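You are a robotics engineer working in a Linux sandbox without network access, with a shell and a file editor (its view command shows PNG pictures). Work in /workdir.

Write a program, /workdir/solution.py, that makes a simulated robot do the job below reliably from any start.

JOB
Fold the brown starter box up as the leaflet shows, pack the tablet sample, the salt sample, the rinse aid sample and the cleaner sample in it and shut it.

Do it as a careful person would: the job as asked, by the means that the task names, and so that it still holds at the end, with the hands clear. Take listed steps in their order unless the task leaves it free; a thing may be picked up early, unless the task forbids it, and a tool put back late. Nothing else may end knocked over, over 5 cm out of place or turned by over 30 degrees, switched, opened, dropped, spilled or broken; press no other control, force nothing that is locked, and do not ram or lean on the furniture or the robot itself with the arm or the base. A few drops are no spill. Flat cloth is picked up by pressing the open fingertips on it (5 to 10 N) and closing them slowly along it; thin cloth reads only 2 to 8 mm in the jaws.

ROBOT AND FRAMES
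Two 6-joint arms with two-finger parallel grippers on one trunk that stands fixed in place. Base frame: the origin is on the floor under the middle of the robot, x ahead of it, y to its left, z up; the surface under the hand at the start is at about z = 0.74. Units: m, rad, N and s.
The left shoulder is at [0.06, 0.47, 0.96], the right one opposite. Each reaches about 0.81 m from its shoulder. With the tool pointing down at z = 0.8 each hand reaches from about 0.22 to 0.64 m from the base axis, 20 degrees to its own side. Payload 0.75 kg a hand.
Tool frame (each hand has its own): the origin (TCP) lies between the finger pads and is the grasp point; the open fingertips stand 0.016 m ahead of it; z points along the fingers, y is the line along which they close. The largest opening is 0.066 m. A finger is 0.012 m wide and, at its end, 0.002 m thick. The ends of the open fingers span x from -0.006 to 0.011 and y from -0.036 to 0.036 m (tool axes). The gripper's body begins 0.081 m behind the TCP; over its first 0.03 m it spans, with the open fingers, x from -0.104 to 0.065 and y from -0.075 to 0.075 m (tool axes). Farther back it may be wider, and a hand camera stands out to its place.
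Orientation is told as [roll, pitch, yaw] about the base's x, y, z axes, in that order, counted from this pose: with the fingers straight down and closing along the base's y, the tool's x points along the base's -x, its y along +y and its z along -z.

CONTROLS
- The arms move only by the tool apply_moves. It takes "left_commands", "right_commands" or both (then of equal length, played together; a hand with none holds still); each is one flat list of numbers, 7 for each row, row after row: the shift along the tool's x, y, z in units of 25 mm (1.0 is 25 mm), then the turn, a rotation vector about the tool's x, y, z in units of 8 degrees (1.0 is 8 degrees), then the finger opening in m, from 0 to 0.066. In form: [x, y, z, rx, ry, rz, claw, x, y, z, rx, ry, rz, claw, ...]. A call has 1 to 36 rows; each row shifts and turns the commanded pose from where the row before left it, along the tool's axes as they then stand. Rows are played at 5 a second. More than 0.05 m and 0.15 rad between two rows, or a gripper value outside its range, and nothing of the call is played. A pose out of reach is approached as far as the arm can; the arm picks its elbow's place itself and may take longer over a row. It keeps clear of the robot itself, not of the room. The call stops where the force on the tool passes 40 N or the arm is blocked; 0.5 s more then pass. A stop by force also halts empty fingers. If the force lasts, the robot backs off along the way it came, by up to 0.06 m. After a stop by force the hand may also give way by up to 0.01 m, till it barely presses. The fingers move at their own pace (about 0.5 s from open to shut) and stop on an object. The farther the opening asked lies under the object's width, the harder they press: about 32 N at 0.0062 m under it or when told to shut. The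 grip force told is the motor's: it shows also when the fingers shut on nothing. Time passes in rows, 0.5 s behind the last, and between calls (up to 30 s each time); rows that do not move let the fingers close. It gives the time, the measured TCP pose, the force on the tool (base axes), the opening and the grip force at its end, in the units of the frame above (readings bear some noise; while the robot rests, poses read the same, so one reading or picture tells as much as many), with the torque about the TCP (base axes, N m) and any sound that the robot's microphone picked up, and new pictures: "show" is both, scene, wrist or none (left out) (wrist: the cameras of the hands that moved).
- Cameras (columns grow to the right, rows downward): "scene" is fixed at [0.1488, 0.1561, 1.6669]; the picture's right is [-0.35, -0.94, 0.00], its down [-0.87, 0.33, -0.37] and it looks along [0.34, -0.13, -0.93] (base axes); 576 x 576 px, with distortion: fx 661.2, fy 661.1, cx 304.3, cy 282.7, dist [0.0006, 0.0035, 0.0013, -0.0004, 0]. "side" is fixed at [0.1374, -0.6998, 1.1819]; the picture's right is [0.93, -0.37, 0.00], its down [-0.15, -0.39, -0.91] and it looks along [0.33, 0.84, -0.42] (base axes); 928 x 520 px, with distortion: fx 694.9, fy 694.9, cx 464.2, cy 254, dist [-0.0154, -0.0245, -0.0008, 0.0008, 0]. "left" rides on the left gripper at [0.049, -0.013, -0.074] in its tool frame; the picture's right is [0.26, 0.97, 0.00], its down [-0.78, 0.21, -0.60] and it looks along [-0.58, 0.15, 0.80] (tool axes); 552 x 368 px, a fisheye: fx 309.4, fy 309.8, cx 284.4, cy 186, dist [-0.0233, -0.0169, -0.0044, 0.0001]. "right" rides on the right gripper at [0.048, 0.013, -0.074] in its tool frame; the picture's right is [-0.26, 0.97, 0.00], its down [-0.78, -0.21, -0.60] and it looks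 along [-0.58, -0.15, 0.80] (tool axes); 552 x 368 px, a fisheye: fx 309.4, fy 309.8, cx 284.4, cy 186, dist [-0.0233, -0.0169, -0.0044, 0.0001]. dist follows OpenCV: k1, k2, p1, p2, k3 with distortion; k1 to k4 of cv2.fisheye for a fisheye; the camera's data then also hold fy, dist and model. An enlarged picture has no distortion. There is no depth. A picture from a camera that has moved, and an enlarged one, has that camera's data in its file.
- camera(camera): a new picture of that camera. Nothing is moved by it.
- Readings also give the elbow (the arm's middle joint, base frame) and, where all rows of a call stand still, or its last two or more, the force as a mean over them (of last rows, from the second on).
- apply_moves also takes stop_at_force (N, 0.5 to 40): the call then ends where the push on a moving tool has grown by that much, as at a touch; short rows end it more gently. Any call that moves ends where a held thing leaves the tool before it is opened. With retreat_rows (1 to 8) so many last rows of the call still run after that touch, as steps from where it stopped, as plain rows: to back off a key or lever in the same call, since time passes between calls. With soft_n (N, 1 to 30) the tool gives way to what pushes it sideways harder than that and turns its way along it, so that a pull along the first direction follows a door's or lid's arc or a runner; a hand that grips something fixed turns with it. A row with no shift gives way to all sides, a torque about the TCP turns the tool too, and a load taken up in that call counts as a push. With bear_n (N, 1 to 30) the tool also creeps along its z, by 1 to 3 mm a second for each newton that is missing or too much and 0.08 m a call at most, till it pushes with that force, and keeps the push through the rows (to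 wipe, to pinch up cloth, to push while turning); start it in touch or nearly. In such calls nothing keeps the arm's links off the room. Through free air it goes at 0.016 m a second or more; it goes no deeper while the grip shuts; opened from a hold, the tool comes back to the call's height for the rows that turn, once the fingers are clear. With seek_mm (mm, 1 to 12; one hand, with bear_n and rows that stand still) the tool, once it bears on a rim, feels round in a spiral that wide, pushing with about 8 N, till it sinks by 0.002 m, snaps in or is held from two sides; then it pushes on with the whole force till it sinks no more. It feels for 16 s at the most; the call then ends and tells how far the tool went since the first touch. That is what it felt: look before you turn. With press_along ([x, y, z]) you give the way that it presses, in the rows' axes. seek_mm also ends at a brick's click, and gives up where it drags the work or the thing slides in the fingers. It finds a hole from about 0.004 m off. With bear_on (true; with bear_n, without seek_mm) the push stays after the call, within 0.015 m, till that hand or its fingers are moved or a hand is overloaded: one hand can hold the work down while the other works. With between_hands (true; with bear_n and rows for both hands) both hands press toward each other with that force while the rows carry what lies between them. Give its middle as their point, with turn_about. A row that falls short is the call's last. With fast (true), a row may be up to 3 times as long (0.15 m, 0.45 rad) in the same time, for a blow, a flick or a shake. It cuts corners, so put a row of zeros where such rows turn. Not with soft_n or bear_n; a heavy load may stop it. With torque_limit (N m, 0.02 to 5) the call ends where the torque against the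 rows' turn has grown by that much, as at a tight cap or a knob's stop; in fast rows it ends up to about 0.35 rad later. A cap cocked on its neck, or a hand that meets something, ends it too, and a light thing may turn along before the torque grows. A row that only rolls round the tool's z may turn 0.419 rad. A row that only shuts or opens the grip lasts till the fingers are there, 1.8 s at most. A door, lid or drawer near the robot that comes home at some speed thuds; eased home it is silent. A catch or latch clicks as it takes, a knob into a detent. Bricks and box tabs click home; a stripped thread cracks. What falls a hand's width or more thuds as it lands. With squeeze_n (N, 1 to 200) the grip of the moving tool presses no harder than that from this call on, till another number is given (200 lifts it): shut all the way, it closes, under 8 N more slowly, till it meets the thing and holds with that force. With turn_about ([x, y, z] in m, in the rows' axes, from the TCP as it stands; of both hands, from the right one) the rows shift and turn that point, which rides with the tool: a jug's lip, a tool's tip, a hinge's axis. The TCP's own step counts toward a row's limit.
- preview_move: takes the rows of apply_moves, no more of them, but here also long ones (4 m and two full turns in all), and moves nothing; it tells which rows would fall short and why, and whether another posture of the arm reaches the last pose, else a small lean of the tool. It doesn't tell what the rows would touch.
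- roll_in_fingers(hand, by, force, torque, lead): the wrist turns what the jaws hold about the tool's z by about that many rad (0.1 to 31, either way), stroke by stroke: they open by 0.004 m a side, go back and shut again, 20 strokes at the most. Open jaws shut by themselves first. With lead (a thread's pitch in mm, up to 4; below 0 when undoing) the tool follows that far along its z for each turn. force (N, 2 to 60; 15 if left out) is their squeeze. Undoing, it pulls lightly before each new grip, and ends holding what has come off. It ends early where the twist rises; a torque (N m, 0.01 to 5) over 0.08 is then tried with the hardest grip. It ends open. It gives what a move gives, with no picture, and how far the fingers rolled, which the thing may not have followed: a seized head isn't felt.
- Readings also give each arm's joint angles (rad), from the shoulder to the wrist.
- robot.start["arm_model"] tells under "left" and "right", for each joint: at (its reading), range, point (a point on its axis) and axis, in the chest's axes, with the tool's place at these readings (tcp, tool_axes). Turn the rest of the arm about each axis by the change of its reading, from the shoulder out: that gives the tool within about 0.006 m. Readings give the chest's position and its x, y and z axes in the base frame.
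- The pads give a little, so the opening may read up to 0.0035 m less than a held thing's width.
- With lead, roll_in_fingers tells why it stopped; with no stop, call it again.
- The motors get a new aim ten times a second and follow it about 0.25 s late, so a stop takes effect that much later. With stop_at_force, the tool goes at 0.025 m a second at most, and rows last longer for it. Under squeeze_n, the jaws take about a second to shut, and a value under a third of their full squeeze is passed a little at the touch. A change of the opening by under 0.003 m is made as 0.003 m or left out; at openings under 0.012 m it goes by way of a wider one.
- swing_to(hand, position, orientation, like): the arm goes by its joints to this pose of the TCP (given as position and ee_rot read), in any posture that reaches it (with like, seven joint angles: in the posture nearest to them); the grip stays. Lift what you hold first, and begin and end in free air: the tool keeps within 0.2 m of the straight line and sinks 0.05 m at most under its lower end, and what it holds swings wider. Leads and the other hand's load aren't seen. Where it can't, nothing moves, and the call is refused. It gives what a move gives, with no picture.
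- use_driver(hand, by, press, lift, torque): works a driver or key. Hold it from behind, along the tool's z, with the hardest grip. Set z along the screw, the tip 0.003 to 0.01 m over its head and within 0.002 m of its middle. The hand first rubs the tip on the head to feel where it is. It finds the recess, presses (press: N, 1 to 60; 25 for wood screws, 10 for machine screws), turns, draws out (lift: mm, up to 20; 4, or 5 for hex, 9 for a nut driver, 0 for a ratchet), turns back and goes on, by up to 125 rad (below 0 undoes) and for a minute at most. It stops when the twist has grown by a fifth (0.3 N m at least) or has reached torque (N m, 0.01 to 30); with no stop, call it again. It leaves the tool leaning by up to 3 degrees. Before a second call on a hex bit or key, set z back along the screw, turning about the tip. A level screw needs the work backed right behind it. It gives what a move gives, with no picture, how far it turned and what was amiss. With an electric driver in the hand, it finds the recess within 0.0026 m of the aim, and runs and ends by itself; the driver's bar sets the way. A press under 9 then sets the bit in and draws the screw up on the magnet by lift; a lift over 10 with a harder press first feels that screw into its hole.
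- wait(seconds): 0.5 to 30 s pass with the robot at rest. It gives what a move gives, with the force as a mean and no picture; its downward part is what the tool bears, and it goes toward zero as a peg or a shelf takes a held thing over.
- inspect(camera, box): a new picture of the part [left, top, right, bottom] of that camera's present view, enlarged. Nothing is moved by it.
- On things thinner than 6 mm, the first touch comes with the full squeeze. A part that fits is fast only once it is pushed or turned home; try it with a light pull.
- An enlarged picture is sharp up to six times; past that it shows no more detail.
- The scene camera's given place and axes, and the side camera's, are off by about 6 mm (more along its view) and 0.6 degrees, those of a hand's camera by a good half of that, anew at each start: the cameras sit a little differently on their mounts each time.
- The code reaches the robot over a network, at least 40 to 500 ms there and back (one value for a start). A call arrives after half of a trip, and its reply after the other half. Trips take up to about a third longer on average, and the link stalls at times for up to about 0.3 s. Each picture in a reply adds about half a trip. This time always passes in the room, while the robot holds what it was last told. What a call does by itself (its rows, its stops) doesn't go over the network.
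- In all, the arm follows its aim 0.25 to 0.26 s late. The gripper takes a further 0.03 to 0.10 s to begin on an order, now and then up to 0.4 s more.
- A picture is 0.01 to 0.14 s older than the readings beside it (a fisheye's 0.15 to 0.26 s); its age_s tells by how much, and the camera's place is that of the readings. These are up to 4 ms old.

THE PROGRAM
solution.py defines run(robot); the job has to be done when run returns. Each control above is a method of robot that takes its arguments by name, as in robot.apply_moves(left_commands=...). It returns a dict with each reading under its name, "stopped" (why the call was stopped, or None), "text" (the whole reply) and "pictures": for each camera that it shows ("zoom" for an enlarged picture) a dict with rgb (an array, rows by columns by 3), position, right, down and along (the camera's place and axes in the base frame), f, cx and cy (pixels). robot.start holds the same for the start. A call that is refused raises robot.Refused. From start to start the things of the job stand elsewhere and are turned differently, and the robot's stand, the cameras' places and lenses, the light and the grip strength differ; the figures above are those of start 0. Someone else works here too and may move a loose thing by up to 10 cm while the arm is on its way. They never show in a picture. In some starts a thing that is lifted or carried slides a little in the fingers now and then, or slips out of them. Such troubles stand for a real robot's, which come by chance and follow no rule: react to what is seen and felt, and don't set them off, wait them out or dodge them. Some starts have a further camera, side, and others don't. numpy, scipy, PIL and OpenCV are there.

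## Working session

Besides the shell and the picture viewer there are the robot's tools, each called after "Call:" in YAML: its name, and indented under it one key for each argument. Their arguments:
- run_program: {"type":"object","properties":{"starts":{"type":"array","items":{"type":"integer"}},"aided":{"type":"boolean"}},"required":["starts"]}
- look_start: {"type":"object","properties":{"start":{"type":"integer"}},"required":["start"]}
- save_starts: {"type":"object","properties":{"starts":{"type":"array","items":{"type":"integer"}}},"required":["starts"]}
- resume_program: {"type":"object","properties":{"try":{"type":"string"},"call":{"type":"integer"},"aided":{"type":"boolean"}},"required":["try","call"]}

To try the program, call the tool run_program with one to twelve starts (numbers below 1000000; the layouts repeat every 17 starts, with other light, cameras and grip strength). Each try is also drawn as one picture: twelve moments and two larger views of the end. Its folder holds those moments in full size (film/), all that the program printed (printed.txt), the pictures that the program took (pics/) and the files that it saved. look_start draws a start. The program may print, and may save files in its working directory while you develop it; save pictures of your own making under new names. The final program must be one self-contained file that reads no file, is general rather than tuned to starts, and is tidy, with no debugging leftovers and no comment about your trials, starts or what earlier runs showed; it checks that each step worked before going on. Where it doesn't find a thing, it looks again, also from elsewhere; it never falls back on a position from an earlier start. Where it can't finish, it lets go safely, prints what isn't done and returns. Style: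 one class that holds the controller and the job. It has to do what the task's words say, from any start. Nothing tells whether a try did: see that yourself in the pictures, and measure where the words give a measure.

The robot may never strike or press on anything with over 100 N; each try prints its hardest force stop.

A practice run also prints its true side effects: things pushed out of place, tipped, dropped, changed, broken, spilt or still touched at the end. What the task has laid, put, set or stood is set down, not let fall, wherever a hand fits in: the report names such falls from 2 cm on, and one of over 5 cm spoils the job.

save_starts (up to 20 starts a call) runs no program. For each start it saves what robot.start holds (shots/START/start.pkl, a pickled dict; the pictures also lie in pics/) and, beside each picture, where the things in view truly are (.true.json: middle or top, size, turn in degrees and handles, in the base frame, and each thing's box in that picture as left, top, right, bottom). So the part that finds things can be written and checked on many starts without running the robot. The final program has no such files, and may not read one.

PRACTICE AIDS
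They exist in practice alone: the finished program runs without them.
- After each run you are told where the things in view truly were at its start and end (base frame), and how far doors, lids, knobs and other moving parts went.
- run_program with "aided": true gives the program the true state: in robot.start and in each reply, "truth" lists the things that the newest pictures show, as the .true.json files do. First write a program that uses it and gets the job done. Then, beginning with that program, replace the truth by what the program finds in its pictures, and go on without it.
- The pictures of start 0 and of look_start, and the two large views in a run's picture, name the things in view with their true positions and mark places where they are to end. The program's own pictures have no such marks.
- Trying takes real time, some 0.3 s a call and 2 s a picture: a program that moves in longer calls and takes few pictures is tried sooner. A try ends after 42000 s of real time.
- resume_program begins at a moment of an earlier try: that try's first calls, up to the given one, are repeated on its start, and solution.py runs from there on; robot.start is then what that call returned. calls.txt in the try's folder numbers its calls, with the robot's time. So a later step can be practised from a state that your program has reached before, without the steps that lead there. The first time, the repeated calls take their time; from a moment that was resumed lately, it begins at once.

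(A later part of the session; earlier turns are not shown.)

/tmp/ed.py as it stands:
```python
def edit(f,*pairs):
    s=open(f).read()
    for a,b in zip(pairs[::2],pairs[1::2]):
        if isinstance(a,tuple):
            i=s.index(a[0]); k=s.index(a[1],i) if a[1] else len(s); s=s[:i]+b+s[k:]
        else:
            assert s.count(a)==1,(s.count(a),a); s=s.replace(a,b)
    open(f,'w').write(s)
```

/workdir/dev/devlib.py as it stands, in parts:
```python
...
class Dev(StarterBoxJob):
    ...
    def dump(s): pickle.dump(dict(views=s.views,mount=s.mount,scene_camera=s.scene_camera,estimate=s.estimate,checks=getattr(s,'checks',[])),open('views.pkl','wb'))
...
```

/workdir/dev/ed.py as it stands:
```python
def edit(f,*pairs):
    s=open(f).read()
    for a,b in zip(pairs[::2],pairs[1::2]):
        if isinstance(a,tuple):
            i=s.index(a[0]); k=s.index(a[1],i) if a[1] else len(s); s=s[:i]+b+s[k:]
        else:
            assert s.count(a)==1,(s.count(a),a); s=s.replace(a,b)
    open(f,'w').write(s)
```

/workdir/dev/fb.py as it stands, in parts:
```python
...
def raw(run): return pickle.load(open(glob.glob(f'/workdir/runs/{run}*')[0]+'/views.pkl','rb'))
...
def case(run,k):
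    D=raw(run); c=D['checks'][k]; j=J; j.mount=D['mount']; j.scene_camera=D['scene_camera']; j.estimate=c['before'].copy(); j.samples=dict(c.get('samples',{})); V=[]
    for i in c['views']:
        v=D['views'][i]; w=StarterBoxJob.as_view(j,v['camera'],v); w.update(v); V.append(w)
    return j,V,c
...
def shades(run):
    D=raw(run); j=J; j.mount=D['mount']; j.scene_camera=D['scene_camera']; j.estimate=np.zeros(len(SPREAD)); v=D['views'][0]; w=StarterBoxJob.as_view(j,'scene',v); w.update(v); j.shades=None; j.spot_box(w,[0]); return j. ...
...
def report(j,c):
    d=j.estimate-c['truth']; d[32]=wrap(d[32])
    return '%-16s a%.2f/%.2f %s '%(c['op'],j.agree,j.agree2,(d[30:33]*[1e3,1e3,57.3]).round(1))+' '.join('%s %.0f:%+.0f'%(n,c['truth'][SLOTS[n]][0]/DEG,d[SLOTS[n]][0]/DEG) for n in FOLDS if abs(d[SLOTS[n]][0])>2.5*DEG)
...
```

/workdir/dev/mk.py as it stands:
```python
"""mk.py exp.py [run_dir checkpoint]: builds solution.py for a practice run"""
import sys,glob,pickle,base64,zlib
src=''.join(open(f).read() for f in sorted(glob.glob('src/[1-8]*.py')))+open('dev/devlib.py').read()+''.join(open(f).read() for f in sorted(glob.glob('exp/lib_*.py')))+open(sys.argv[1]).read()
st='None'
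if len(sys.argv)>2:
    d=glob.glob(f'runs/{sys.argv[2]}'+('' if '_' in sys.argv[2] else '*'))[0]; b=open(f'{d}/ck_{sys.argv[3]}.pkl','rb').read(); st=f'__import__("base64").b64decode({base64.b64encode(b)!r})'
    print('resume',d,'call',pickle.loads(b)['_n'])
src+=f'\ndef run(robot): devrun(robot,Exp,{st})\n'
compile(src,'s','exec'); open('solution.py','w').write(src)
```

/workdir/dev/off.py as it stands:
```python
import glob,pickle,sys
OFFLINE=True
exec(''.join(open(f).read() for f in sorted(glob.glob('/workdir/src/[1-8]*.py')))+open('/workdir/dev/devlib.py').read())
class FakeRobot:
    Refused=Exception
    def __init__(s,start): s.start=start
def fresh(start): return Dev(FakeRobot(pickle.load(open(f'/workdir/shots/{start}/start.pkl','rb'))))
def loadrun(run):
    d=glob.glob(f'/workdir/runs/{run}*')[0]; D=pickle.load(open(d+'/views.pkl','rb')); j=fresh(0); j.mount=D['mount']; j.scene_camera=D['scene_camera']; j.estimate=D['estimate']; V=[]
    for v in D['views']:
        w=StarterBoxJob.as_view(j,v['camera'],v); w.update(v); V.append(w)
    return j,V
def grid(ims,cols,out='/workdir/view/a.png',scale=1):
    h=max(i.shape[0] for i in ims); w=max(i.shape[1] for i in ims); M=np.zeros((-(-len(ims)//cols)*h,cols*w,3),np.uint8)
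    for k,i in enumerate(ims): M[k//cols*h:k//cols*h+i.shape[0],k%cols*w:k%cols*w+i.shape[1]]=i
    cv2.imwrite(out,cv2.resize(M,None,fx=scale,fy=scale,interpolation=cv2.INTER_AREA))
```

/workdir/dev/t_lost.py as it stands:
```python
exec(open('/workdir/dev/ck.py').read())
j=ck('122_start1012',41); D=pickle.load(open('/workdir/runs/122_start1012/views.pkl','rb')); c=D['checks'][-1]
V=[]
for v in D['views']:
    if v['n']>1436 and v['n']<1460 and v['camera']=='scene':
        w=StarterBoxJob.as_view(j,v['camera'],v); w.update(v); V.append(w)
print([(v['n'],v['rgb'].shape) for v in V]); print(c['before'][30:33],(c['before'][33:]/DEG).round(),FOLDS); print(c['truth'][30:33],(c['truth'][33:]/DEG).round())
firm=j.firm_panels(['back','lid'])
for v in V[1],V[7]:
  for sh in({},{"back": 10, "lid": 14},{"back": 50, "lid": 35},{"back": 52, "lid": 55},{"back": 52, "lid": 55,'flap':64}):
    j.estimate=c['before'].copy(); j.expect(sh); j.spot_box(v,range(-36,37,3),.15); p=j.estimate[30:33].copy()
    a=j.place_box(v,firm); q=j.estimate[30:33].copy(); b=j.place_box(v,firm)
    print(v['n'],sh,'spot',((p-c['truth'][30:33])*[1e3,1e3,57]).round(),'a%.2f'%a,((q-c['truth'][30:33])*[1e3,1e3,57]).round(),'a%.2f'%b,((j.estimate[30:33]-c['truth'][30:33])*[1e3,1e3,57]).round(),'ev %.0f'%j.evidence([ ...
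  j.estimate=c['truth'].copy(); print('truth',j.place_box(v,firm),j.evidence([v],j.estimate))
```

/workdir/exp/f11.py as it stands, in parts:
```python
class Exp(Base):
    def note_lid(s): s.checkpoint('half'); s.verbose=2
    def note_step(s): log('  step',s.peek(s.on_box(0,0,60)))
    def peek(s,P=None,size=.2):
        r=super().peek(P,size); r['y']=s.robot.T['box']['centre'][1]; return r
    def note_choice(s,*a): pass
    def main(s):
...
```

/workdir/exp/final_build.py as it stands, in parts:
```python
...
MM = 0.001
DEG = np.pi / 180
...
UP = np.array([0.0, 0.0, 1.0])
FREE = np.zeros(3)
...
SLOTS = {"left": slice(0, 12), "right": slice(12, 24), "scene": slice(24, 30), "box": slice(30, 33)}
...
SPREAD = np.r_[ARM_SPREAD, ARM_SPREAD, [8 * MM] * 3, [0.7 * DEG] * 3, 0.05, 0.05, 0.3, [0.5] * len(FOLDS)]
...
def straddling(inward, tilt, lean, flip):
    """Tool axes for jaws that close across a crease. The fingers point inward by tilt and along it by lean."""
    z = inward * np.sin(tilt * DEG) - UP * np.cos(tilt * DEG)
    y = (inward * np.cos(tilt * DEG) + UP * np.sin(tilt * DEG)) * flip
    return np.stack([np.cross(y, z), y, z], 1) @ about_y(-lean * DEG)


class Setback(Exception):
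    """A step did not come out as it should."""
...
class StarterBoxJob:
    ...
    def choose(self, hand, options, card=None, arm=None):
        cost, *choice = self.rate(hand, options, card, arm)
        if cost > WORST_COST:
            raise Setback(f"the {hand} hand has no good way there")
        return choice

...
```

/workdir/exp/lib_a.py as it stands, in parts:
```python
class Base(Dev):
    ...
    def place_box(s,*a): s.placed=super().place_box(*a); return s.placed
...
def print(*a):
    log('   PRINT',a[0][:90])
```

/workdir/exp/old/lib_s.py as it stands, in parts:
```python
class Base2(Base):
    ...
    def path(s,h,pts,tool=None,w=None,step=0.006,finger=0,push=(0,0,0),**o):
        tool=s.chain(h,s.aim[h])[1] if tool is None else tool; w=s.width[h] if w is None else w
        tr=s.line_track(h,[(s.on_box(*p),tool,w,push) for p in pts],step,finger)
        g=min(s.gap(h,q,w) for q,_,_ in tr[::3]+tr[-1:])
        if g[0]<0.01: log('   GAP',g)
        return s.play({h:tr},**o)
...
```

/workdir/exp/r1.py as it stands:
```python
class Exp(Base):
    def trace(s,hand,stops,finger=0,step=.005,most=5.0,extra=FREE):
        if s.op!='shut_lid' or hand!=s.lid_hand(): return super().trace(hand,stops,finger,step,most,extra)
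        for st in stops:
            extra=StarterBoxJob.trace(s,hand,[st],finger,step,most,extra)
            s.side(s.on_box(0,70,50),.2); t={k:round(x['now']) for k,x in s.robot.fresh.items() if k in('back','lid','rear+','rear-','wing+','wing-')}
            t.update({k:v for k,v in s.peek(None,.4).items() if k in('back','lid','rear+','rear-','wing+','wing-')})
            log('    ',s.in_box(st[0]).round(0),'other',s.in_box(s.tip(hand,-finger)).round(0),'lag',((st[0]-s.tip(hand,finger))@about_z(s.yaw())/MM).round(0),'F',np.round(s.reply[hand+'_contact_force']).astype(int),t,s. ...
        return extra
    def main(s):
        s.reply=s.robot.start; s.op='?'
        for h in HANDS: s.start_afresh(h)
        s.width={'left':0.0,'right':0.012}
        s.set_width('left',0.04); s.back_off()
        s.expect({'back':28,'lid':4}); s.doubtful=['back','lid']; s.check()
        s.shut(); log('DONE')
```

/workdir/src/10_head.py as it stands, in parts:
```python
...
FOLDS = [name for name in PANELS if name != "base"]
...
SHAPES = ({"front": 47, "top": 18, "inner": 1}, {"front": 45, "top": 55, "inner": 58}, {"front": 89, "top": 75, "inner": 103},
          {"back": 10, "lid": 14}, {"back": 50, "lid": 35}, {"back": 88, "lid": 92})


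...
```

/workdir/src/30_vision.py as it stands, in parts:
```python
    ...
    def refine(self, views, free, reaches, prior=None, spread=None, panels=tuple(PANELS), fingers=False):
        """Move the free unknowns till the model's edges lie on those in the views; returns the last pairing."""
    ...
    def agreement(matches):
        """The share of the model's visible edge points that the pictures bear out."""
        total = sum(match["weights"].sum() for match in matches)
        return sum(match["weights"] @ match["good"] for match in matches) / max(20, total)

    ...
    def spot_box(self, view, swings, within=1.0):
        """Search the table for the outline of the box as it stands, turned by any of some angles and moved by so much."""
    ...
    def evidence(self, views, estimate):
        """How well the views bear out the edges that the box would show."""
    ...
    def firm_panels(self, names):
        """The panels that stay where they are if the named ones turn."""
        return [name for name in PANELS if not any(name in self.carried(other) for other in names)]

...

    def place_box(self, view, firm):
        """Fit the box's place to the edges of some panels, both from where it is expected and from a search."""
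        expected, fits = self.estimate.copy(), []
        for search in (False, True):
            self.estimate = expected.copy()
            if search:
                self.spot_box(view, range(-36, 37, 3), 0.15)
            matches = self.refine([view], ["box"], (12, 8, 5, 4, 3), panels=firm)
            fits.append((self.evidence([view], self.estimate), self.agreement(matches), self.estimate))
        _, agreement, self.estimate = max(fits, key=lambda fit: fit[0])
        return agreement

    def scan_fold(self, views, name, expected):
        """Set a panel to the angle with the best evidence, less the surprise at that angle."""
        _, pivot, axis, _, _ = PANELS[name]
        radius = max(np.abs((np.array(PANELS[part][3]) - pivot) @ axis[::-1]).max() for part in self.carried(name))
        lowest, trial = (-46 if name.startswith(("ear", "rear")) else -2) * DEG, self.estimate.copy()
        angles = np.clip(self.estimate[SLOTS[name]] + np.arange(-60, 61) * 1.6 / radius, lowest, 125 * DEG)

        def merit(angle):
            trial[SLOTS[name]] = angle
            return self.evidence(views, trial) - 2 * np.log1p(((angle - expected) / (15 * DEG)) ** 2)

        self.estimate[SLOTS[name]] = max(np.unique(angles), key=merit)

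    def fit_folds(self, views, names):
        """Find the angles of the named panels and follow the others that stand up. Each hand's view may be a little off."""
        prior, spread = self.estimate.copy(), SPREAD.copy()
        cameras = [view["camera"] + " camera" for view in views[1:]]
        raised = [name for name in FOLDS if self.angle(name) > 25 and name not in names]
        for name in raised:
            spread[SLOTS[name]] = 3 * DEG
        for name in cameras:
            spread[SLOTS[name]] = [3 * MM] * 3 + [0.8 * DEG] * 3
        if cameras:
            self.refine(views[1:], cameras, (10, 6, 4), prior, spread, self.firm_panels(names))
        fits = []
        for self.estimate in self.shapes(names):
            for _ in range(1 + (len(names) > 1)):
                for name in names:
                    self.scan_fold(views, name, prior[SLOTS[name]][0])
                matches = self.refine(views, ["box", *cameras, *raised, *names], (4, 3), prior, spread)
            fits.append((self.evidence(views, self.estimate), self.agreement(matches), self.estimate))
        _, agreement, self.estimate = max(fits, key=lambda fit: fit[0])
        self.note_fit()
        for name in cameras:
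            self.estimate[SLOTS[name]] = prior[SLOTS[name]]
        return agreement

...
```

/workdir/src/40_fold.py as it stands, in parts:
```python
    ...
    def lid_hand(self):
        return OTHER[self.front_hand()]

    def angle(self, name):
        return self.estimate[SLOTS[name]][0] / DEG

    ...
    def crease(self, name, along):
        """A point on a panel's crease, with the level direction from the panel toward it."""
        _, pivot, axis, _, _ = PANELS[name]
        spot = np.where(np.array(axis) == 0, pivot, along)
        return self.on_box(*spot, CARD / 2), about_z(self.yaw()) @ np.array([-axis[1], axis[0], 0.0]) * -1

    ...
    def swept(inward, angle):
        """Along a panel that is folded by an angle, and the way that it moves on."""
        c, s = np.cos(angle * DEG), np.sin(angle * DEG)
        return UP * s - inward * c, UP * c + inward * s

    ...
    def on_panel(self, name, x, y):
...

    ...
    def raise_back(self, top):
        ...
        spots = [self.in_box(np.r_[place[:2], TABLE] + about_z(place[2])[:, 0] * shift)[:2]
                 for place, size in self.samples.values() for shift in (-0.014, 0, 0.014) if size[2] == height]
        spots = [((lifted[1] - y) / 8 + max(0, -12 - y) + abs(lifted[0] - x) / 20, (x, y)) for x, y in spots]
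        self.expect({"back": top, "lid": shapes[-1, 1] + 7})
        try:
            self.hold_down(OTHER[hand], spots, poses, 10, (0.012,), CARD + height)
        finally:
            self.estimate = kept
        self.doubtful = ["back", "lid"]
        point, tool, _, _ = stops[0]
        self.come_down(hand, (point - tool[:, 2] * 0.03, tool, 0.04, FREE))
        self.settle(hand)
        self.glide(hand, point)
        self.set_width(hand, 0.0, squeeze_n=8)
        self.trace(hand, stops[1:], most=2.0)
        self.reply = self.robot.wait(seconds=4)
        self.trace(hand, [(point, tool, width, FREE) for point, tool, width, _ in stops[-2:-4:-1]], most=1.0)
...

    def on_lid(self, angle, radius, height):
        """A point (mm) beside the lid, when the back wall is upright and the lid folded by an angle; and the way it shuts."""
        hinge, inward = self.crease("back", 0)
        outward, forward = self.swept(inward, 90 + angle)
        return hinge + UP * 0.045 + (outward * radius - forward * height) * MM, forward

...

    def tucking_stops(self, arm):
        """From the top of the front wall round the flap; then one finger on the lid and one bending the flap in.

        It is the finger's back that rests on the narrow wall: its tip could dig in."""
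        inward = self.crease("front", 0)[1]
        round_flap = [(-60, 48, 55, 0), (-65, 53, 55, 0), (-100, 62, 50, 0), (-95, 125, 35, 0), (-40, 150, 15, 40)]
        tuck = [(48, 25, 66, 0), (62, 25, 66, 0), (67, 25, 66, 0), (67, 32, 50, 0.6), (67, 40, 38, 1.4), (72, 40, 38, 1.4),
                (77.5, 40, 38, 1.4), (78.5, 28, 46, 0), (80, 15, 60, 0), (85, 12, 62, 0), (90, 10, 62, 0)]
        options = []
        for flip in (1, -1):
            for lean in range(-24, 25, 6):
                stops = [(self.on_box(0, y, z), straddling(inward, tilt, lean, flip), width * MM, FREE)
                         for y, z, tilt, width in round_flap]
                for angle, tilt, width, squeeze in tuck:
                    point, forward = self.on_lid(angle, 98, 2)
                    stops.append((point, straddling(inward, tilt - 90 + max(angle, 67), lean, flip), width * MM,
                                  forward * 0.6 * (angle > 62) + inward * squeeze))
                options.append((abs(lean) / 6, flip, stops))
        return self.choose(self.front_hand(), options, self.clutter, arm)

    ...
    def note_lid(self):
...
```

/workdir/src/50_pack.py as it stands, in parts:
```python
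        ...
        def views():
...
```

```bash
cd /workdir && export OMP_NUM_THREADS=1 OPENBLAS_NUM_THREADS=1 && cat > dev/t_pl.py <<'E'
exec(open('/workdir/dev/fb.py').read())
import multiprocessing as mp
cv2.setNumThreads(1)
def one(r):
    out=[]
    for k,c in enumerate(raw(r)['checks']):
        if c['op'] in('drag','cal') or c['op'].startswith('pack') and k%3: continue
        try: sh=shades(r)
        except Exception: sh=None
        if r[:3] in('120','122'): sh=shades('119_start1012')
        j,V,c=case(r,k); j.shades=sh; firm=j.firm_panels(c['names'])
        if r[:3] in('120','122','112') : j.estimate[30:33]=c['est'][30:33]
        a=j.place_box(V[0],firm)
        raised=[n for n in firm[1:] if j.angle(n)>25]; spread=SPREAD.copy()
        for n in raised: spread[SLOTS[n]]=3*DEG
        m=j.refine(V[:1],['box',*raised],(4,3),None,spread,firm)
        tot=sum(x['weights'].sum() for x in m); err=np.abs((j.estimate-c['truth'])[30:32]).max()*1e3
        out.append((r,k,c['op'],a,j.agreement(m),tot,err))
    return out
runs=[r.split('/')[-1] for r in sorted(glob.glob('/workdir/runs/119_*')+glob.glob('/workdir/runs/12[02]_*')+glob.glob('/workdir/runs/112_start15'))]
with mp.Pool(2) as p: R=sum(p.map(one,runs,1),[])
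pickle.dump(R,open('/tmp/pl.pkl','wb'))
G=[x for x in R if x[6]<12]; print(len(G)); 
for i in(3,4,5): print(np.percentile([x[i] for x in G],[0,1,5,25,50,100]).round(2))
for x in sorted(G,key=lambda x:x[4])[:8]+sorted(G,key=lambda x:x[5])[:8]+[x for x in R if x[6]>=12]: print('%s %d %s a%.2f b%.2f tot%.0f err%.0f'%x)
E
time python3 dev/t_pl.py
```

```text
265
[0.6  0.67 0.72 0.86 0.89 0.99]
[0.62 0.66 0.79 0.87 0.9  0.99]
[126.28 129.64 141.37 210.59 264.78 382.25]
119_start1015 35 shut_lid a0.70 b0.62 tot169 err0
119_start1017 36 shut_lid a0.65 b0.63 tot165 err1
119_start1014 36 shut_lid a0.71 b0.65 tot167 err1
119_start1012 41 shut_lid a0.60 b0.67 tot178 err1
119_start1016 34 shut_lid a0.69 b0.69 tot171 err1
119_start1013 39 shut_lid a0.72 b0.72 tot153 err1
119_start1019 35 shut_lid a0.68 b0.73 tot159 err1
119_start1029 39 shut_lid a0.69 b0.73 tot155 err1
119_start1012 20 roll_front a0.93 b0.93 tot126 err0
119_start1015 18 roll_front a0.95 b0.95 tot128 err1
119_start1029 21 roll_front a0.92 b0.92 tot129 err0
119_start1019 18 roll_front a0.97 b0.97 tot130 err0
119_start1013 2 pry a0.96 b0.96 tot139 err0
119_start1019 3 pry a0.97 b0.97 tot140 err0
119_start1019 2 pry a0.98 b0.98 tot140 err0
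119_start1011 4 pry a0.96 b0.96 tot140 err1
112_start15 8 shut_lid a0.42 b0.42 tot186 err541
112_start15 9 press_lid a0.42 b0.44 tot181 err541
112_start15 10 press_lid a0.43 b0.43 tot183 err541
112_start15 11 press_lid a0.42 b0.42 tot188 err541
120_start1012 2 shut_lid a0.71 b0.75 tot56 err129
120_start1012 3 shut_lid a0.82 b0.82 tot58 err129
120_start1012 4 shut_lid a0.82 b0.83 tot58 err129
120_start1012 5 shut_lid a0.82 b0.82 tot58 err129
120_start1012 6 shut_lid a0.82 b0.83 tot58 err129
120_start1012 7 shut_lid a0.82 b0.83 tot58 err129
120_start1012 8 shut_lid a0.83 b0.83 tot58 err129
122_start1012 3 shut_lid a0.75 b0.77 tot57 err284
122_start1012 4  a0.75 b0.77 tot57 err284
122_start1012 5  a0.75 b0.77 tot57 err284
real	0m35.186s
user	1m6.808s
sys	0m1.790s
```

```bash
cd /workdir && export OMP_NUM_THREADS=1 OPENBLAS_NUM_THREADS=1 && cp -r src exp/old/src_122 && python3 - <<'E'
import sys; sys.path.insert(0,'dev')
from ed import edit
edit('src/30_vision.py',
'''        """The share of the model's visible edge points that the pictures bear out."""
''','''        """The share of the model's visible edge points that the pictures bear out; a mere corner in view counts little."""
''','max(20, total)','max(110, total)',
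("    def place_box(self, view, firm):","    def scan_fold"),'''    def standing_panels(self, names):
        """Those of the named panels that stand up, and how well all is known if these may have given a little."""
        raised, spread = [name for name in FOLDS if name in names and self.angle(name) > 25], SPREAD.copy()
        for name in raised:
            spread[SLOTS[name]] = 3 * DEG
        return raised, spread

    def place_box(self, view, firm):
        """Fit the box's place to the edges of some panels, both from where it is expected and from a search."""
        expected, fits = self.estimate.copy(), []
        for search in (False, True):
            self.estimate = expected.copy()
            if search:
                self.spot_box(view, range(-36, 37, 3), 0.15)
            matches = self.refine([view], ["box"], (12, 8, 5, 4, 3), panels=firm)
            fits.append((self.evidence([view], self.estimate), self.agreement(matches), self.estimate))
        _, agreement, placed = max(fits, key=lambda fit: fit[0])
        self.estimate = placed.copy()
        raised, spread = self.standing_panels(firm)
        matches = self.refine([view], ["box", *raised], (4, 3), spread=spread, panels=firm)
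        self.estimate = placed
        return max(agreement, self.agreement(matches))

''',
'''        prior, spread = self.estimate.copy(), SPREAD.copy()
        cameras = [view["camera"] + " camera" for view in views[1:]]
        raised = [name for name in FOLDS if self.angle(name) > 25 and name not in names]
        for name in raised:
            spread[SLOTS[name]] = 3 * DEG
''','''        prior, cameras = self.estimate.copy(), [view["camera"] + " camera" for view in views[1:]]
        raised, spread = self.standing_panels(set(FOLDS) - set(names))
''')
edit('src/10_head.py','''          {"back": 10, "lid": 14}, {"back": 50, "lid": 35}, {"back": 88, "lid": 92})
''','''          {"back": 15, "lid": 20, "flap": 64}, {"back": 50, "lid": 45, "flap": 64}, {"back": 88, "lid": 92, "flap": 86})
''')
s=open('src/40_fold.py').read(); print(s.count('self.doubtful = ["back", "lid"]'))
open('src/40_fold.py','w').write(s.replace('self.doubtful = ["back", "lid"]','self.doubtful = ["back", "lid", "flap"]'))
E
cat > dev/t_pl2.py <<'E'
exec(open('/workdir/dev/fb.py').read())
import multiprocessing as mp
cv2.setNumThreads(1)
def one(r):
    out=[]
    for k,c in enumerate(raw(r)['checks']):
        if 'lid' not in c['names']: continue
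        sh=shades('119_start1012' if r[:3] in('120','122') else r)
        j,V,c=case(r,k); j.shades=sh; names=['back','lid','flap']; firm=j.firm_panels(names)
        if np.abs(c['est']-c['truth'])[30:32].max()>.02: continue
        j.agree=j.place_box(V[0],firm); j.agree2=j.fit_folds(V,names)
        out.append(r[-8:]+' '+report(j,c)+'  | old '+' '.join('%+.0f'%((c['est']-c['truth'])[SLOTS[n]][0]/DEG) for n in names))
    return out
runs=[r.split('/')[-1] for r in sorted(glob.glob('/workdir/runs/119_*')+glob.glob('/workdir/runs/12[02]_*')+glob.glob('/workdir/runs/116_*'))]
with mp.Pool(2) as p: R=sum(p.map(one,runs,1),[])
print('\n'.join(x[:170] for x in R))
E
time python3 dev/t_pl2.py; python3 dev/t_lost.py | tail -12
```

```text
3
_start35 raise_back       a0.89/0.80 [0.7 0.1 0.2] flap 65:-5  | old +58 +92 +21
_start35 shut_lid         a0.71/0.75 [1.2 0.4 0.3] top 83:-4 inner 96:+3 flap 86:-20  | old +0 -2 -0
_start36 raise_back       a0.86/0.83 [-0.4 -0.8  0.1] ear+ 90:-4  | old +58 +92 +24
_start36 shut_lid         a0.67/0.76 [-0.  -1.4 -0. ] lid 92:+8 flap 88:-23 ear+ 90:-4  | old +0 +8 -2
_start37 raise_back       a0.83/0.83 [-0.1 -0.9 -0.4] ear+ 90:+9 ear- 90:+9  | old +59 +80 +22
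_start37 shut_lid         a0.71/0.74 [-1.1 -0.9 -0.3] lid 92:+10 ear+ 90:+9  | old -1 +10 -1
_start40 raise_back       a0.84/0.79 [ 0.1  0.  -0.7] lid -0:+3  | old +57 +92 +22
_start40 shut_lid         a0.70/0.79 [-1.5 -0.5 -0.5] lid 91:+11 side+ 89:+4  | old -0 +11 -2
_start42 raise_back       a0.82/0.79 [ 1.  -0.3  0.1] lid -0:+3 side+ 89:+4  | old +58 +92 +22
_start42 shut_lid         a0.78/0.81 [-1.5 -1.   0.3] lid 92:+6 flap 87:-23 side+ 89:+4  | old +0 +9 -1
_start43 raise_back       a0.84/0.84 [ 0.9  1.1 -0.2]   | old +61 +88 +23
_start43 shut_lid         a0.67/0.74 [1.5 0.9 0.4] lid 91:+5 flap 88:-22 wing+ 102:-10  | old +2 +6 -2
_start45 raise_back       a0.83/0.83 [-0.2 -0.3 -0.1] lid -0:+3  | old +58 +92 +25
_start45 shut_lid         a0.74/0.75 [-0.9  0.   0.2] lid 94:+10 wing+ 99:-7  | old -1 +10 -0
_start47 raise_back       a0.86/0.79 [ 0.5 -0.1 -0.9] lid -0:+3 flap 64:-5  | old +56 +92 +22
_start47 shut_lid         a0.71/0.74 [ 1.1 -0.4 -0.5] lid 92:+11  | old -1 +11 -1
_start48 raise_back       a0.75/0.79 [-0.5 -0.8 -0.5] back 28:-3 lid 9:+4 side+ 88:+4 rear+ 84:-6  | old +60 +83 +21
_start48 shut_lid         a0.59/0.76 [-0.1 -0.8 -0.6] lid 92:+6 flap 87:-22 side+ 89:+4  | old +1 +6 -1
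tart1012 raise_back       a0.86/0.82 [0.7 1.  0.2]   | old +58 +92 +24
tart1012 shut_lid         a0.67/0.80 [ 1.   0.6 -0.1] lid 93:+5 flap 87:-21 wing+ 102:-9 side- 89:+4 wing- 99:-7  | old +1 +9 -1
tart1013 raise_back       a0.86/0.81 [ 0.2  0.  -0.1] lid -0:+3 flap 64:-3  | old +55 +92 +22
tart1013 shut_lid         a0.72/0.75 [1.  0.6 0.1] lid 91:+11  | old -1 +11 -2
tart1014 raise_back       a0.89/0.82 [ 0.2 -0.5  0.6] lid -0:+3  | old +57 +92 +22
tart1014 shut_lid         a0.71/0.75 [ 0.2 -0.1 -0.1] inner 97:+5 lid 91:+11 wing+ 99:-7  | old -0 +11 -2
tart1015 raise_back       a0.84/0.78 [0.6 0.8 0.3] lid -0:+3 flap 66:+3  | old +56 +92 +20
tart1015 shut_lid         a0.70/0.76 [-1.6  0.2  0.7] lid 92:+6 side+ 89:+3  | old -2 +10 -1
tart1016 raise_back       a0.80/0.80 [ 0.2 -0.2 -1. ] lid -0:+3  | old +57 +92 +21
tart1016 shut_lid         a0.69/0.75 [ 0.5 -0.9 -0.9] lid 92:+11  | old -0 +11 -1
tart1017 raise_back       a0.74/0.77 [-0.6  0.1  0.1] lid -0:+3 side+ 89:+4  | old +59 +92 +19
tart1017 shut_lid         a0.65/0.78 [-0.5 -1.   0.3] lid 92:+11 side+ 89:+4 wing+ 100:-8  | old -0 +11 -2
tart1018 raise_back       a0.86/0.78 [0.3 0.8 0.6] lid -0:+3  | old +57 +92 +22
tart1018 shut_lid         a0.74/0.75 [ 0.8  0.6 -0.1] lid 94:+9  | old -1 +10 +0
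tart1019 raise_back       a0.84/0.82 [ 0.7 -1.3  1.3] inner 101:-3 rear+ 83:-4  | old +56 +92 +22
tart1019 shut_lid         a0.73/0.76 [0.8 0.8 0.7] lid 92:+9  | old +1 +9 -2
tart1029 raise_back       a0.87/0.83 [ 0.7 -0.8 -0.1]   | old +57 +92 +25
tart1029 shut_lid         a0.73/0.73 [0.7 0.2 0.6] top 81:-3 lid 92:-3 flap 87:-4 wing+ 102:-10  | old +2 -3 -1
tart1012 ?                a0.86/0.79 [0.8 1.3 0.4] wing- 92:+6  | old -1 +2 +0
tart1012 raise_back       a0.89/0.79 [ 0.2  0.5 -0.2] wing- 94:+5  | old +64 +73 +37
tart1012 ?                a0.86/0.79 [0.1 0.5 0.3] wing- 92:+6  | old -1 +2 +0
tart1012 raise_back       a0.89/0.80 [ 0.8  1.1 -0.2] flap 49:+7 wing- 94:+5  | old +58 +67 +37
tart1012 shut_lid         a0.47/0.41 [-0.4 28.4 -0.4] top 84:-5 inner 95:+4 back 53:+42 lid 56:+26 flap 66:+23 wing+ 102:-10 rear- 86:+3  | old +35 +36 +20
1439 {} spot [ 3.  0. -0.] a0.64 [1. 2. 0.] a0.64 [1. 2. 0.] ev 47
1439 {'back': 10, 'lid': 14} spot [ 3.  0. -0.] a0.72 [1. 2. 0.] a0.72 [1. 2. 0.] ev 14
1439 {'back': 50, 'lid': 35} spot [ 3.  0. -0.] a0.71 [1. 2. 0.] a0.71 [1. 2. 0.] ev 29
1439 {'back': 52, 'lid': 55} spot [ 3. -4. -0.] a0.86 [1. 2. 0.] a0.86 [1. 2. 0.] ev 73
1439 {'back': 52, 'lid': 55, 'flap': 64} spot [ 3. -4. -0.] a0.87 [1. 2. 0.] a0.87 [1. 2. 0.] ev 68
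truth 0.8655998419928517 121.61912759391834
1445 {} spot [ 3.  0. -0.] a0.64 [1. 2. 0.] a0.64 [1. 2. 0.] ev 47
1445 {'back': 10, 'lid': 14} spot [ 3.  0. -0.] a0.72 [1. 2. 0.] a0.72 [1. 2. 0.] ev 14
1445 {'back': 50, 'lid': 35} spot [ 3.  0. -0.] a0.71 [1. 2. 0.] a0.71 [1. 2. 0.] ev 29
1445 {'back': 52, 'lid': 55} spot [ 3. -4. -0.] a0.86 [1. 2. 0.] a0.86 [1. 2. 0.] ev 72
1445 {'back': 52, 'lid': 55, 'flap': 64} spot [ 3. -4. -0.] a0.87 [1. 2. 0.] a0.87 [1. 2. 0.] ev 68
truth 0.8627272014726344 121.86232169075423
real	5m54.665s
user	11m16.429s
sys	0m2.229s
```

```bash
cd /workdir && python3 - <<'E'
import sys; sys.path.insert(0,'dev')
from ed import edit
edit('src/40_fold.py',("    def on_lid(self","    def tucking_stops"),'''    def on_lid(self, angle, radius, height, back=90):
        """A point (mm) beside the lid, when it and the back wall are folded by so many degrees; and the way it shuts."""
        hinge, inward = self.crease("back", 0)
        outward, forward = self.swept(inward, back + angle)
        return hinge + self.swept(inward, back)[0] * 0.045 + (outward * radius - forward * height) * MM, forward

    def lowering_stops(self):
        """One finger pushes the back wall up and the lid far over; the other finger ends behind the back wall.

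        A lid whose crease is broken is pushed close to that, or it would fold ahead of the back wall."""
        hinge, inward = self.crease("back", 0)
        reach = self.on_panel("lid", 0, 249.5) - hinge
        first, bent = np.arctan2(reach[2], -reach @ inward) / DEG, max(35, self.angle("lid"))
        if self.angle("lid") < 15:
            way = [(90, angle, radius, 70 / radius) for angle, radius in ((10, 82), (22, 64), (35, 54), (47, 48))]
        else:
            way = [(back, bent, radius, push) for back, radius, push in
                   ((52, 60, 0.5), (54, 20, 0.5), (66, 20, 1.5), (78, 20, 2), (90, 20, 2.5))]
            way += [(90, (bent + 57) / 2, 33, 2)]
        way += [(90, angle, 48, 1.45) for angle in (57, 64, 64)]
        options = []
        for flip in (1, -1):
            for lean in range(-24, 25, 6):
                tool = straddling(inward, 48, lean, flip)
                ramp = (inward * np.sin(20 * DEG) - UP * np.cos(20 * DEG)) * 0.028 - inward * 0.003
                stops = [(hinge + reach + ramp - inward * back, tool, 0.02, FREE) for back in (0.025, 0.005)]
                for angle in np.linspace(first, 66, 4)[1:]:
                    outward, forward = self.swept(inward, angle)
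                    stops.append((hinge + outward * 0.177 + ramp, tool, 0.02, forward * 0.4 - outward * 0.5))
                outward, forward = self.swept(inward, 82)
                stops.append((hinge + outward * 0.14 - forward * 0.003, tool, 0.03, forward * 0.5))
                for back, angle, radius, push in way:
                    point, forward = self.on_lid(angle, radius, 2.5, back)
                    stops.append((point, straddling(inward, 44, lean, flip), 0.057, forward * push))
                options.append((abs(lean) / 8, flip, stops))
        return self.choose(self.lid_hand(), options)

''')
E
python3 dev/mk.py exp/r1.py 119_start1012 39; grep -h 'raise_back' runs/11[569]_*/log.txt | sed 's/.*=>//' | grep -o ' lid[0-9]*' | sort | uniq -c
```

```text
resume runs/119_start1012 call 1213
      1  lid12
      2  lid13
      1  lid3
      1  lid4
      1  lid5
```

Call:
resume_program:
  try: "118_start1012"
  call: 1102
  aided: true

```text
start 1012: the program ran to its end; ended at 2366 s after 164 calls; force stops 0; side effects: none; picture: runs/123_start1012/film.png
truly, at the start (base frame, m): brown starter box middle [0.445, 0.059, 0.741], turned 27.0 degrees; tablet sample middle [0.657, 0.218, 0.749], turned 3.0 degrees; brown starter box inside top [0.444, 0.061, 0.743], turned 27.0 degrees; salt sample middle [0.657, 0.123, 0.749], turned 34.0 degrees; rinse aid sample middle [0.592, -0.12, 0.749], turned -135.0 degrees; cleaner sample middle [0.677, -0.156, 0.749], turned -76.0 degrees; brown starter box left lid wing middle [0.268, 0.179, 0.741], turned to 0.0 degrees (shut 90.0, open 0.0); brown starter box lid middle [0.362, 0.223, 0.741], turned to -0.0 degrees (shut 90.0, open 0.0); brown starter box left back ear middle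 [0.301, 0.092, 0.741], turned to 0.0 degrees (shut 90.0, open 0.0); brown starter box back wall middle [0.402, 0.144, 0.741], turned to -0.0 degrees (shut 90.0, open 0.0); brown starter box lid flap middle [0.325, 0.299, 0.741], turned to 0.0 degrees (shut 90.0, open 0.0); brown starter box left side middle [0.343, 0.008, 0.741], turned to 0.0 degrees (shut 90.0, open 0.0); brown starter box right lid wing middle [0.454, 0.272, 0.741], turned to 0.0 degrees (shut 90.0, open 0.0); brass hose adapter middle [0.408, 0.362, 0.759], turned -90.0 degrees; brown starter box right back ear middle [0.504, 0.194, 0.741], turned to 0.0 degrees (shut 90.0, open 0.0); brown starter box right side middle [0.547, 0.111, 0.741], turned to 0.0 degrees (shut 90.0, open 0.0)
truly, at the end (base frame, m): brown starter box middle [0.384, -0.064, 0.741], turned 2.0 degrees; brown starter box inside top [0.384, -0.063, 0.743], turned 2.0 degrees; yellow strainer middle [0.398, 0.425, 0.75], turned -90.0 degrees; brass hose adapter middle [0.408, 0.362, 0.759], turned -90.0 degrees; green flow restrictor middle [0.403, 0.48, 0.746], turned -90.0 degrees; bamboo tray middle [0.473, -0.413, 0.751], turned -90.0 degrees; orange coil middle [0.496, 0.461, 0.755], turned -95.0 degrees; blue coil middle [0.496, 0.379, 0.755], turned -83.0 degrees; inlet valve body middle [0.502, 0.59, 0.765], turned -90.0 degrees; black yoke middle [0.583, 0.42, 0.75], turned -86.0 degrees; brown starter box wall top middle [0.387, -0.133, 0.787], turned to 83.6 degrees (shut 90.0, open 0.0); brown starter box left front ear middle [0.323, -0.135, 0.764], turned to 89.6 degrees (shut 90.0, open 0.0); brown starter box front wall middle [0.387, -0.136, 0.764], turned to 89.4 degrees (shut 90.0, open 0.0); brown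 starter box inner wall middle [0.386, -0.129, 0.765], turned to 95.4 degrees (shut 90.0, open 0.0); brown starter box lid flap middle [0.386, -0.125, 0.765], turned to 85.7 degrees (shut 90.0, open 0.0); steel plunger middle [0.483, 0.738, 0.765], turned -90.0 degrees
truly, parts that move: brown starter box left lid wing turns from 90 (shut) to 0 (open) degrees: 0 at the start, 0 to 97.3 on the way, 93.6 at the end; brown starter box lid turns from 90 (shut) to 0 (open) degrees: -0 at the start, -0 to 93.9 on the way, 93.9 at the end; brown starter box left back ear turns from 90 (shut) to 0 (open) degrees: 0 at the start, 0 to 90.1 on the way, 89.4 at the end; brown starter box back wall turns from 90 (shut) to 0 (open) degrees: -0 at the start, -0 to 90.6 on the way, 87.3 at the end; brown starter box lid flap turns from 90 (shut) to 0 (open) degrees: 0 at the start, 0 to 113.4 on the way, 85.7 at the end; brown starter box left side turns from 90 (shut) to 0 (open) degrees: 0 at the start, 0 to 89.4 on the way, 89.4 at the end; brown starter box right lid wing turns from 90 (shut) to 0 (open) degrees: 0 at the start, 0 to 102.3 on the way, 101.7 at the end; brown starter box right back ear turns from 90 (shut) to 0 (open) degrees: 0 at the start, 0 to 90.1 on the way, 89.4 at the end
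```

```bash
cd /workdir && cut -c1-260 runs/123_start1012/log.txt
```

```text
   TEXT call 1216 left hand out of reach, : row 5 (row 5: the arm would meet the other arm; short by 0.011 m and 0.0 rad)
39 c1233 t2143 ? |  => back14 lid22    
  choice left cost 1 lacks [0. 0. 0. 0.] at [-85. 149.  57.] z [-0.11 -0.02 -0.99] q [-55.  32.  92.  -7.  58.  32.]
  choice right cost 23 lacks [0. 0. 0. 0.] at [30. -6. 24.] z [-0.03  0.64 -0.77] q [  37.   42.   94.   62.   38. -106.]
     [-85. 141.  66.] lag [-1. -3.  2.] x [ 0.1 -0.5  0.7] w2 F [-8 11 -1] q [-56  33  89  -5  62  29] {'lid': 16, 'back': 24}
     [-85. 132.  75.] lag [-1. -2.  1.] x [ 0.2 -0.8  1. ] w2 F [-7 13 -1] q [-58  34  84  -4  66  27] {'lid': 17, 'back': 31}
     [-85. 122.  83.] lag [-1. -1.  1.] x [ 0.1 -0.9  1.3] w2 F [-9 13 -1] q [-59  36  80  -2  70  24] {'lid': 18, 'back': 38}
     [-85. 112.  89.] lag [-1. -2.  0.] x [ 0.1 -1.3  1.4] w2 F [-8 14 -4] q [-60  38  75  -1  74  22] {'lid': 19, 'back': 44}
     [-85. 100.  94.] lag [-2. -1.  0.] x [-0.  -1.2  1.6] w2 F [-8 16 -3] q [-61  41  69   0  79  20] {'lid': 21, 'back': 51}
     [-85.  88.  97.] lag [-2. -2.  0.] x [ 0.  -1.5  1.4] w2 F [-9 19 -4] q [-62  44  62   2  83  18] {'lid': 21, 'back': 57}
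     [-85.  75.  98.] lag [-2. -2. -1.] x [ 0.  -1.8  0.9] w2 F [-9 23 -2] q [-64  48  55   3  88  17] {'lid': 19, 'back': 66}
     [-85.  88.  97.] lag [-1. -1.  3.] x [-0.2  0.1  1. ] w2 F [ 10 -21  -5] q [-62  44  62   2  83  18] {'lid': 30, 'back': 52}
     [-85. 100.  94.] lag [-1. -1.  2.] x [-0.2  0.1  1. ] w2 F [ 11 -19  -5] q [-61  41  69   0  79  20] {'lid': 28, 'back': 46}
40 c1287 t2225 raise_back | r23 held lid19 back66 held lid27 back46 => back31 flap56    ERR flap+6
     [ -0. 185. 107.] other [  0. 200.  91.] lag [-0. -1.  1.] F [-8  5  5] {'lid': 25, 'wing+': 102, 'wing-': 94} [0.387, -0.058, 0.741]
     [  0. 168. 119.] other [ -1. 180. 104.] lag [ 1.  2. -1.] F [ 1  0 -8] {'lid': 30, 'wing+': 102, 'wing-': 94} [0.387, -0.058, 0.741]
     [  0. 153. 129.] other [ -1. 166. 113.] lag [1. 0. 0.] F [ 2  0 -8] {'lid': 30, 'wing+': 102, 'wing-': 94} [0.387, -0.058, 0.741]
     [  0. 137. 137.] other [ -0. 151. 121.] lag [0. 0. 0.] F [-8  7  3] {'lid': 32, 'wing+': 102, 'wing-': 94} [0.387, -0.058, 0.741]
     [  0.  94. 140.] other [  2. 115. 118.] lag [-2. -1. -1.] F [-9  9  3] {'lid': 39, 'wing+': 102, 'wing-': 94} [0.387, -0.058, 0.741]
     [  0. 105.  97.] other [ -1. 145.  59.] lag [ 0.  1. -2.] F [1 0 4] {'lid': 38, 'back': 50, 'wing+': 102, 'wing-': 94, 'rear+': 86} [0.387, -0.058, 0.741]
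     [ -0. 101.  58.] other [  1. 143.  19.] lag [-1. -2. -0.] F [-7  8  6] {'back': 50, 'lid': 38, 'rear+': 86, 'rear-': 86, 'wing+': 102, 'wing-': 94} [0.387, -0.058, 0.741]
     [ 0. 88. 63.] other [ -1. 128.  23.] lag [1. 1. 0.] F [-7  9  5] {'back': 64, 'lid': 38, 'rear+': 87, 'rear-': 87, 'wing+': 102, 'wing-': 94} [0.387, -0.058, 0.741]
     [ 0. 75. 65.] other [ -2. 115.  25.] lag [2. 2. 0.] F [-8  9  5] {'back': 76, 'lid': 38, 'rear+': 88, 'rear-': 88, 'wing+': 102, 'wing-': 94} [0.387, -0.058, 0.741]
     [ 0. 62. 64.] other [ -2. 102.  24.] lag [1. 1. 0.] F [-7  9  6] {'back': 87, 'lid': 38, 'rear+': 89, 'rear-': 89, 'wing+': 102} [0.387, -0.058, 0.741]
     [ 0. 49. 71.] other [ 0. 94. 29.] lag [-0. -3.  3.] F [-7 11  5] {'back': 90, 'lid': 40, 'rear+': 90, 'rear-': 90, 'wing+': 102} [0.387, -0.058, 0.741]
     [ 0. 33. 75.] other [ 4. 75. 36.] lag [-4. -2. -1.] F [-9 10  4] {'back': 91, 'lid': 50, 'rear+': 90, 'rear-': 90, 'wing+': 102} [0.387, -0.058, 0.741]
     [ 0. 29. 70.] other [ 3. 72. 31.] lag [-4. -1. -1.] F [-8 10  6] {'back': 91, 'lid': 58, 'rear+': 90, 'rear-': 90, 'wing+': 102} [0.387, -0.058, 0.741]
     [ 0. 29. 70.] other [ 4. 71. 31.] lag [-4. -0. -1.] F [-4  8  6] {'back': 91, 'lid': 58, 'rear+': 90, 'rear-': 90, 'wing+': 102} [0.387, -0.058, 0.741]
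41 c1377 t2366 shut_lid | top top84 inner95 back90 flap50 lid58 rear+90 rear-90 top flap50 back91 lid58 rear+90 rear-90 top84 inner95 wing-94 held flap87 back87 lid92 => back88 lid93 flap85 rear+89 wing+92 side-93 rear-89 wing-92 @384,-60,2 d[-3, -6, 0] a0.64/
DONE
```

```bash
cd /workdir && sed -i 's/if self.angle("lid") < 15:/if self.angle("lid") < 9:/' src/40_fold.py && python3 - <<'E'
import sys; sys.path.insert(0,'dev')
from ed import edit
edit('exp/r1.py',"    def main(s):\n","""    def note_lid(s):
        s.k=getattr(s,'k',0)+1
        if s.k==1: raise Setback('test')
    def main(s):
""")
E
python3 dev/mk.py exp/r1.py 119_start1012 39
```

```text
resume runs/119_start1012 call 1213
```

Call:
resume_program:
  try: "118_start1012"
  call: 1102
  aided: true

```text
start 1012: the program ran to its end; ended at 2466 s after 233 calls; force stops 0; side effects: none; picture: runs/124_start1012/film.png
truly, at the start (base frame, m): brown starter box middle [0.445, 0.059, 0.741], turned 27.0 degrees; tablet sample middle [0.657, 0.218, 0.749], turned 3.0 degrees; brown starter box inside top [0.444, 0.061, 0.743], turned 27.0 degrees; salt sample middle [0.657, 0.123, 0.749], turned 34.0 degrees; rinse aid sample middle [0.592, -0.12, 0.749], turned -135.0 degrees; cleaner sample middle [0.677, -0.156, 0.749], turned -76.0 degrees; brown starter box left lid wing middle [0.268, 0.179, 0.741], turned to 0.0 degrees (shut 90.0, open 0.0); brown starter box lid middle [0.362, 0.223, 0.741], turned to -0.0 degrees (shut 90.0, open 0.0); brown starter box left back ear middle [0.301, 0.092, 0.741], turned to 0.0 degrees (shut 90.0, open 0.0); brown starter box back wall middle [0.402, 0.144, 0.741], turned to -0.0 degrees (shut 90.0, open 0.0); brown starter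 box lid flap middle [0.325, 0.299, 0.741], turned to 0.0 degrees (shut 90.0, open 0.0); brown starter box left side middle [0.343, 0.008, 0.741], turned to 0.0 degrees (shut 90.0, open 0.0); brown starter box right lid wing middle [0.454, 0.272, 0.741], turned to 0.0 degrees (shut 90.0, open 0.0); brass hose adapter middle [0.408, 0.362, 0.759], turned -90.0 degrees; brown starter box right back ear middle [0.504, 0.194, 0.741], turned to 0.0 degrees (shut 90.0, open 0.0); brown starter box right side middle [0.547, 0.111, 0.741], turned to 0.0 degrees (shut 90.0, open 0.0)
truly, at the end (base frame, m): brown starter box middle [0.38, -0.073, 0.741], turned 2.0 degrees; brown starter box inside top [0.38, -0.071, 0.743], turned 2.0 degrees; yellow strainer middle [0.398, 0.425, 0.75], turned -90.0 degrees; brass hose adapter middle [0.408, 0.362, 0.759], turned -90.0 degrees; green flow restrictor middle [0.403, 0.48, 0.746], turned -90.0 degrees; bamboo tray middle [0.473, -0.413, 0.751], turned -90.0 degrees; orange coil middle [0.496, 0.461, 0.755], turned -95.0 degrees; blue coil middle [0.496, 0.379, 0.755], turned -83.0 degrees; inlet valve body middle [0.502, 0.59, 0.765], turned -90.0 degrees; brown starter box wall top middle [0.383, -0.141, 0.787], turned to 84.7 degrees (shut 90.0, open 0.0); brown starter box left front ear middle [0.32, -0.144, 0.764], turned to 89.6 degrees (shut 90.0, open 0.0); black yoke middle [0.583, 0.42, 0.75], turned -86.0 degrees; brown starter box front wall middle [0.383, -0.145, 0.764], turned to 89.4 degrees (shut 90.0, open 0.0); brown starter box inner wall middle [0.383, -0.138, 0.765], turned to 94.4 degrees (shut 90.0, open 0.0); brown starter box lid flap middle [0.383, -0.133, 0.766], turned to 86.5 degrees (shut 90.0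, open 0.0); brown starter box left side middle [0.289, -0.077, 0.764], turned to 89.3 degrees (shut 90.0, open 0.0)
truly, parts that move: brown starter box left lid wing turns from 90 (shut) to 0 (open) degrees: 0 at the start, 0 to 97.5 on the way, 93.6 at the end; brown starter box lid turns from 90 (shut) to 0 (open) degrees: -0 at the start, -0 to 93.2 on the way, 93.2 at the end; brown starter box left back ear turns from 90 (shut) to 0 (open) degrees: 0 at the start, 0 to 90.1 on the way, 89.4 at the end; brown starter box back wall turns from 90 (shut) to 0 (open) degrees: -0 at the start, -0 to 90.6 on the way, 87.8 at the end; brown starter box lid flap turns from 90 (shut) to 0 (open) degrees: 0 at the start, 0 to 118.6 on the way, 86.5 at the end; brown starter box left side turns from 90 (shut) to 0 (open) degrees: 0 at the start, 0 to 89.3 on the way, 89.3 at the end; brown starter box right lid wing turns from 90 (shut) to 0 (open) degrees: 0 at the start, 0 to 102.3 on the way, 102.2 at the end; brown starter box right back ear turns from 90 (shut) to 0 (open) degrees: 0 at the start, 0 to 90.1 on the way, 89.4 at the end
```

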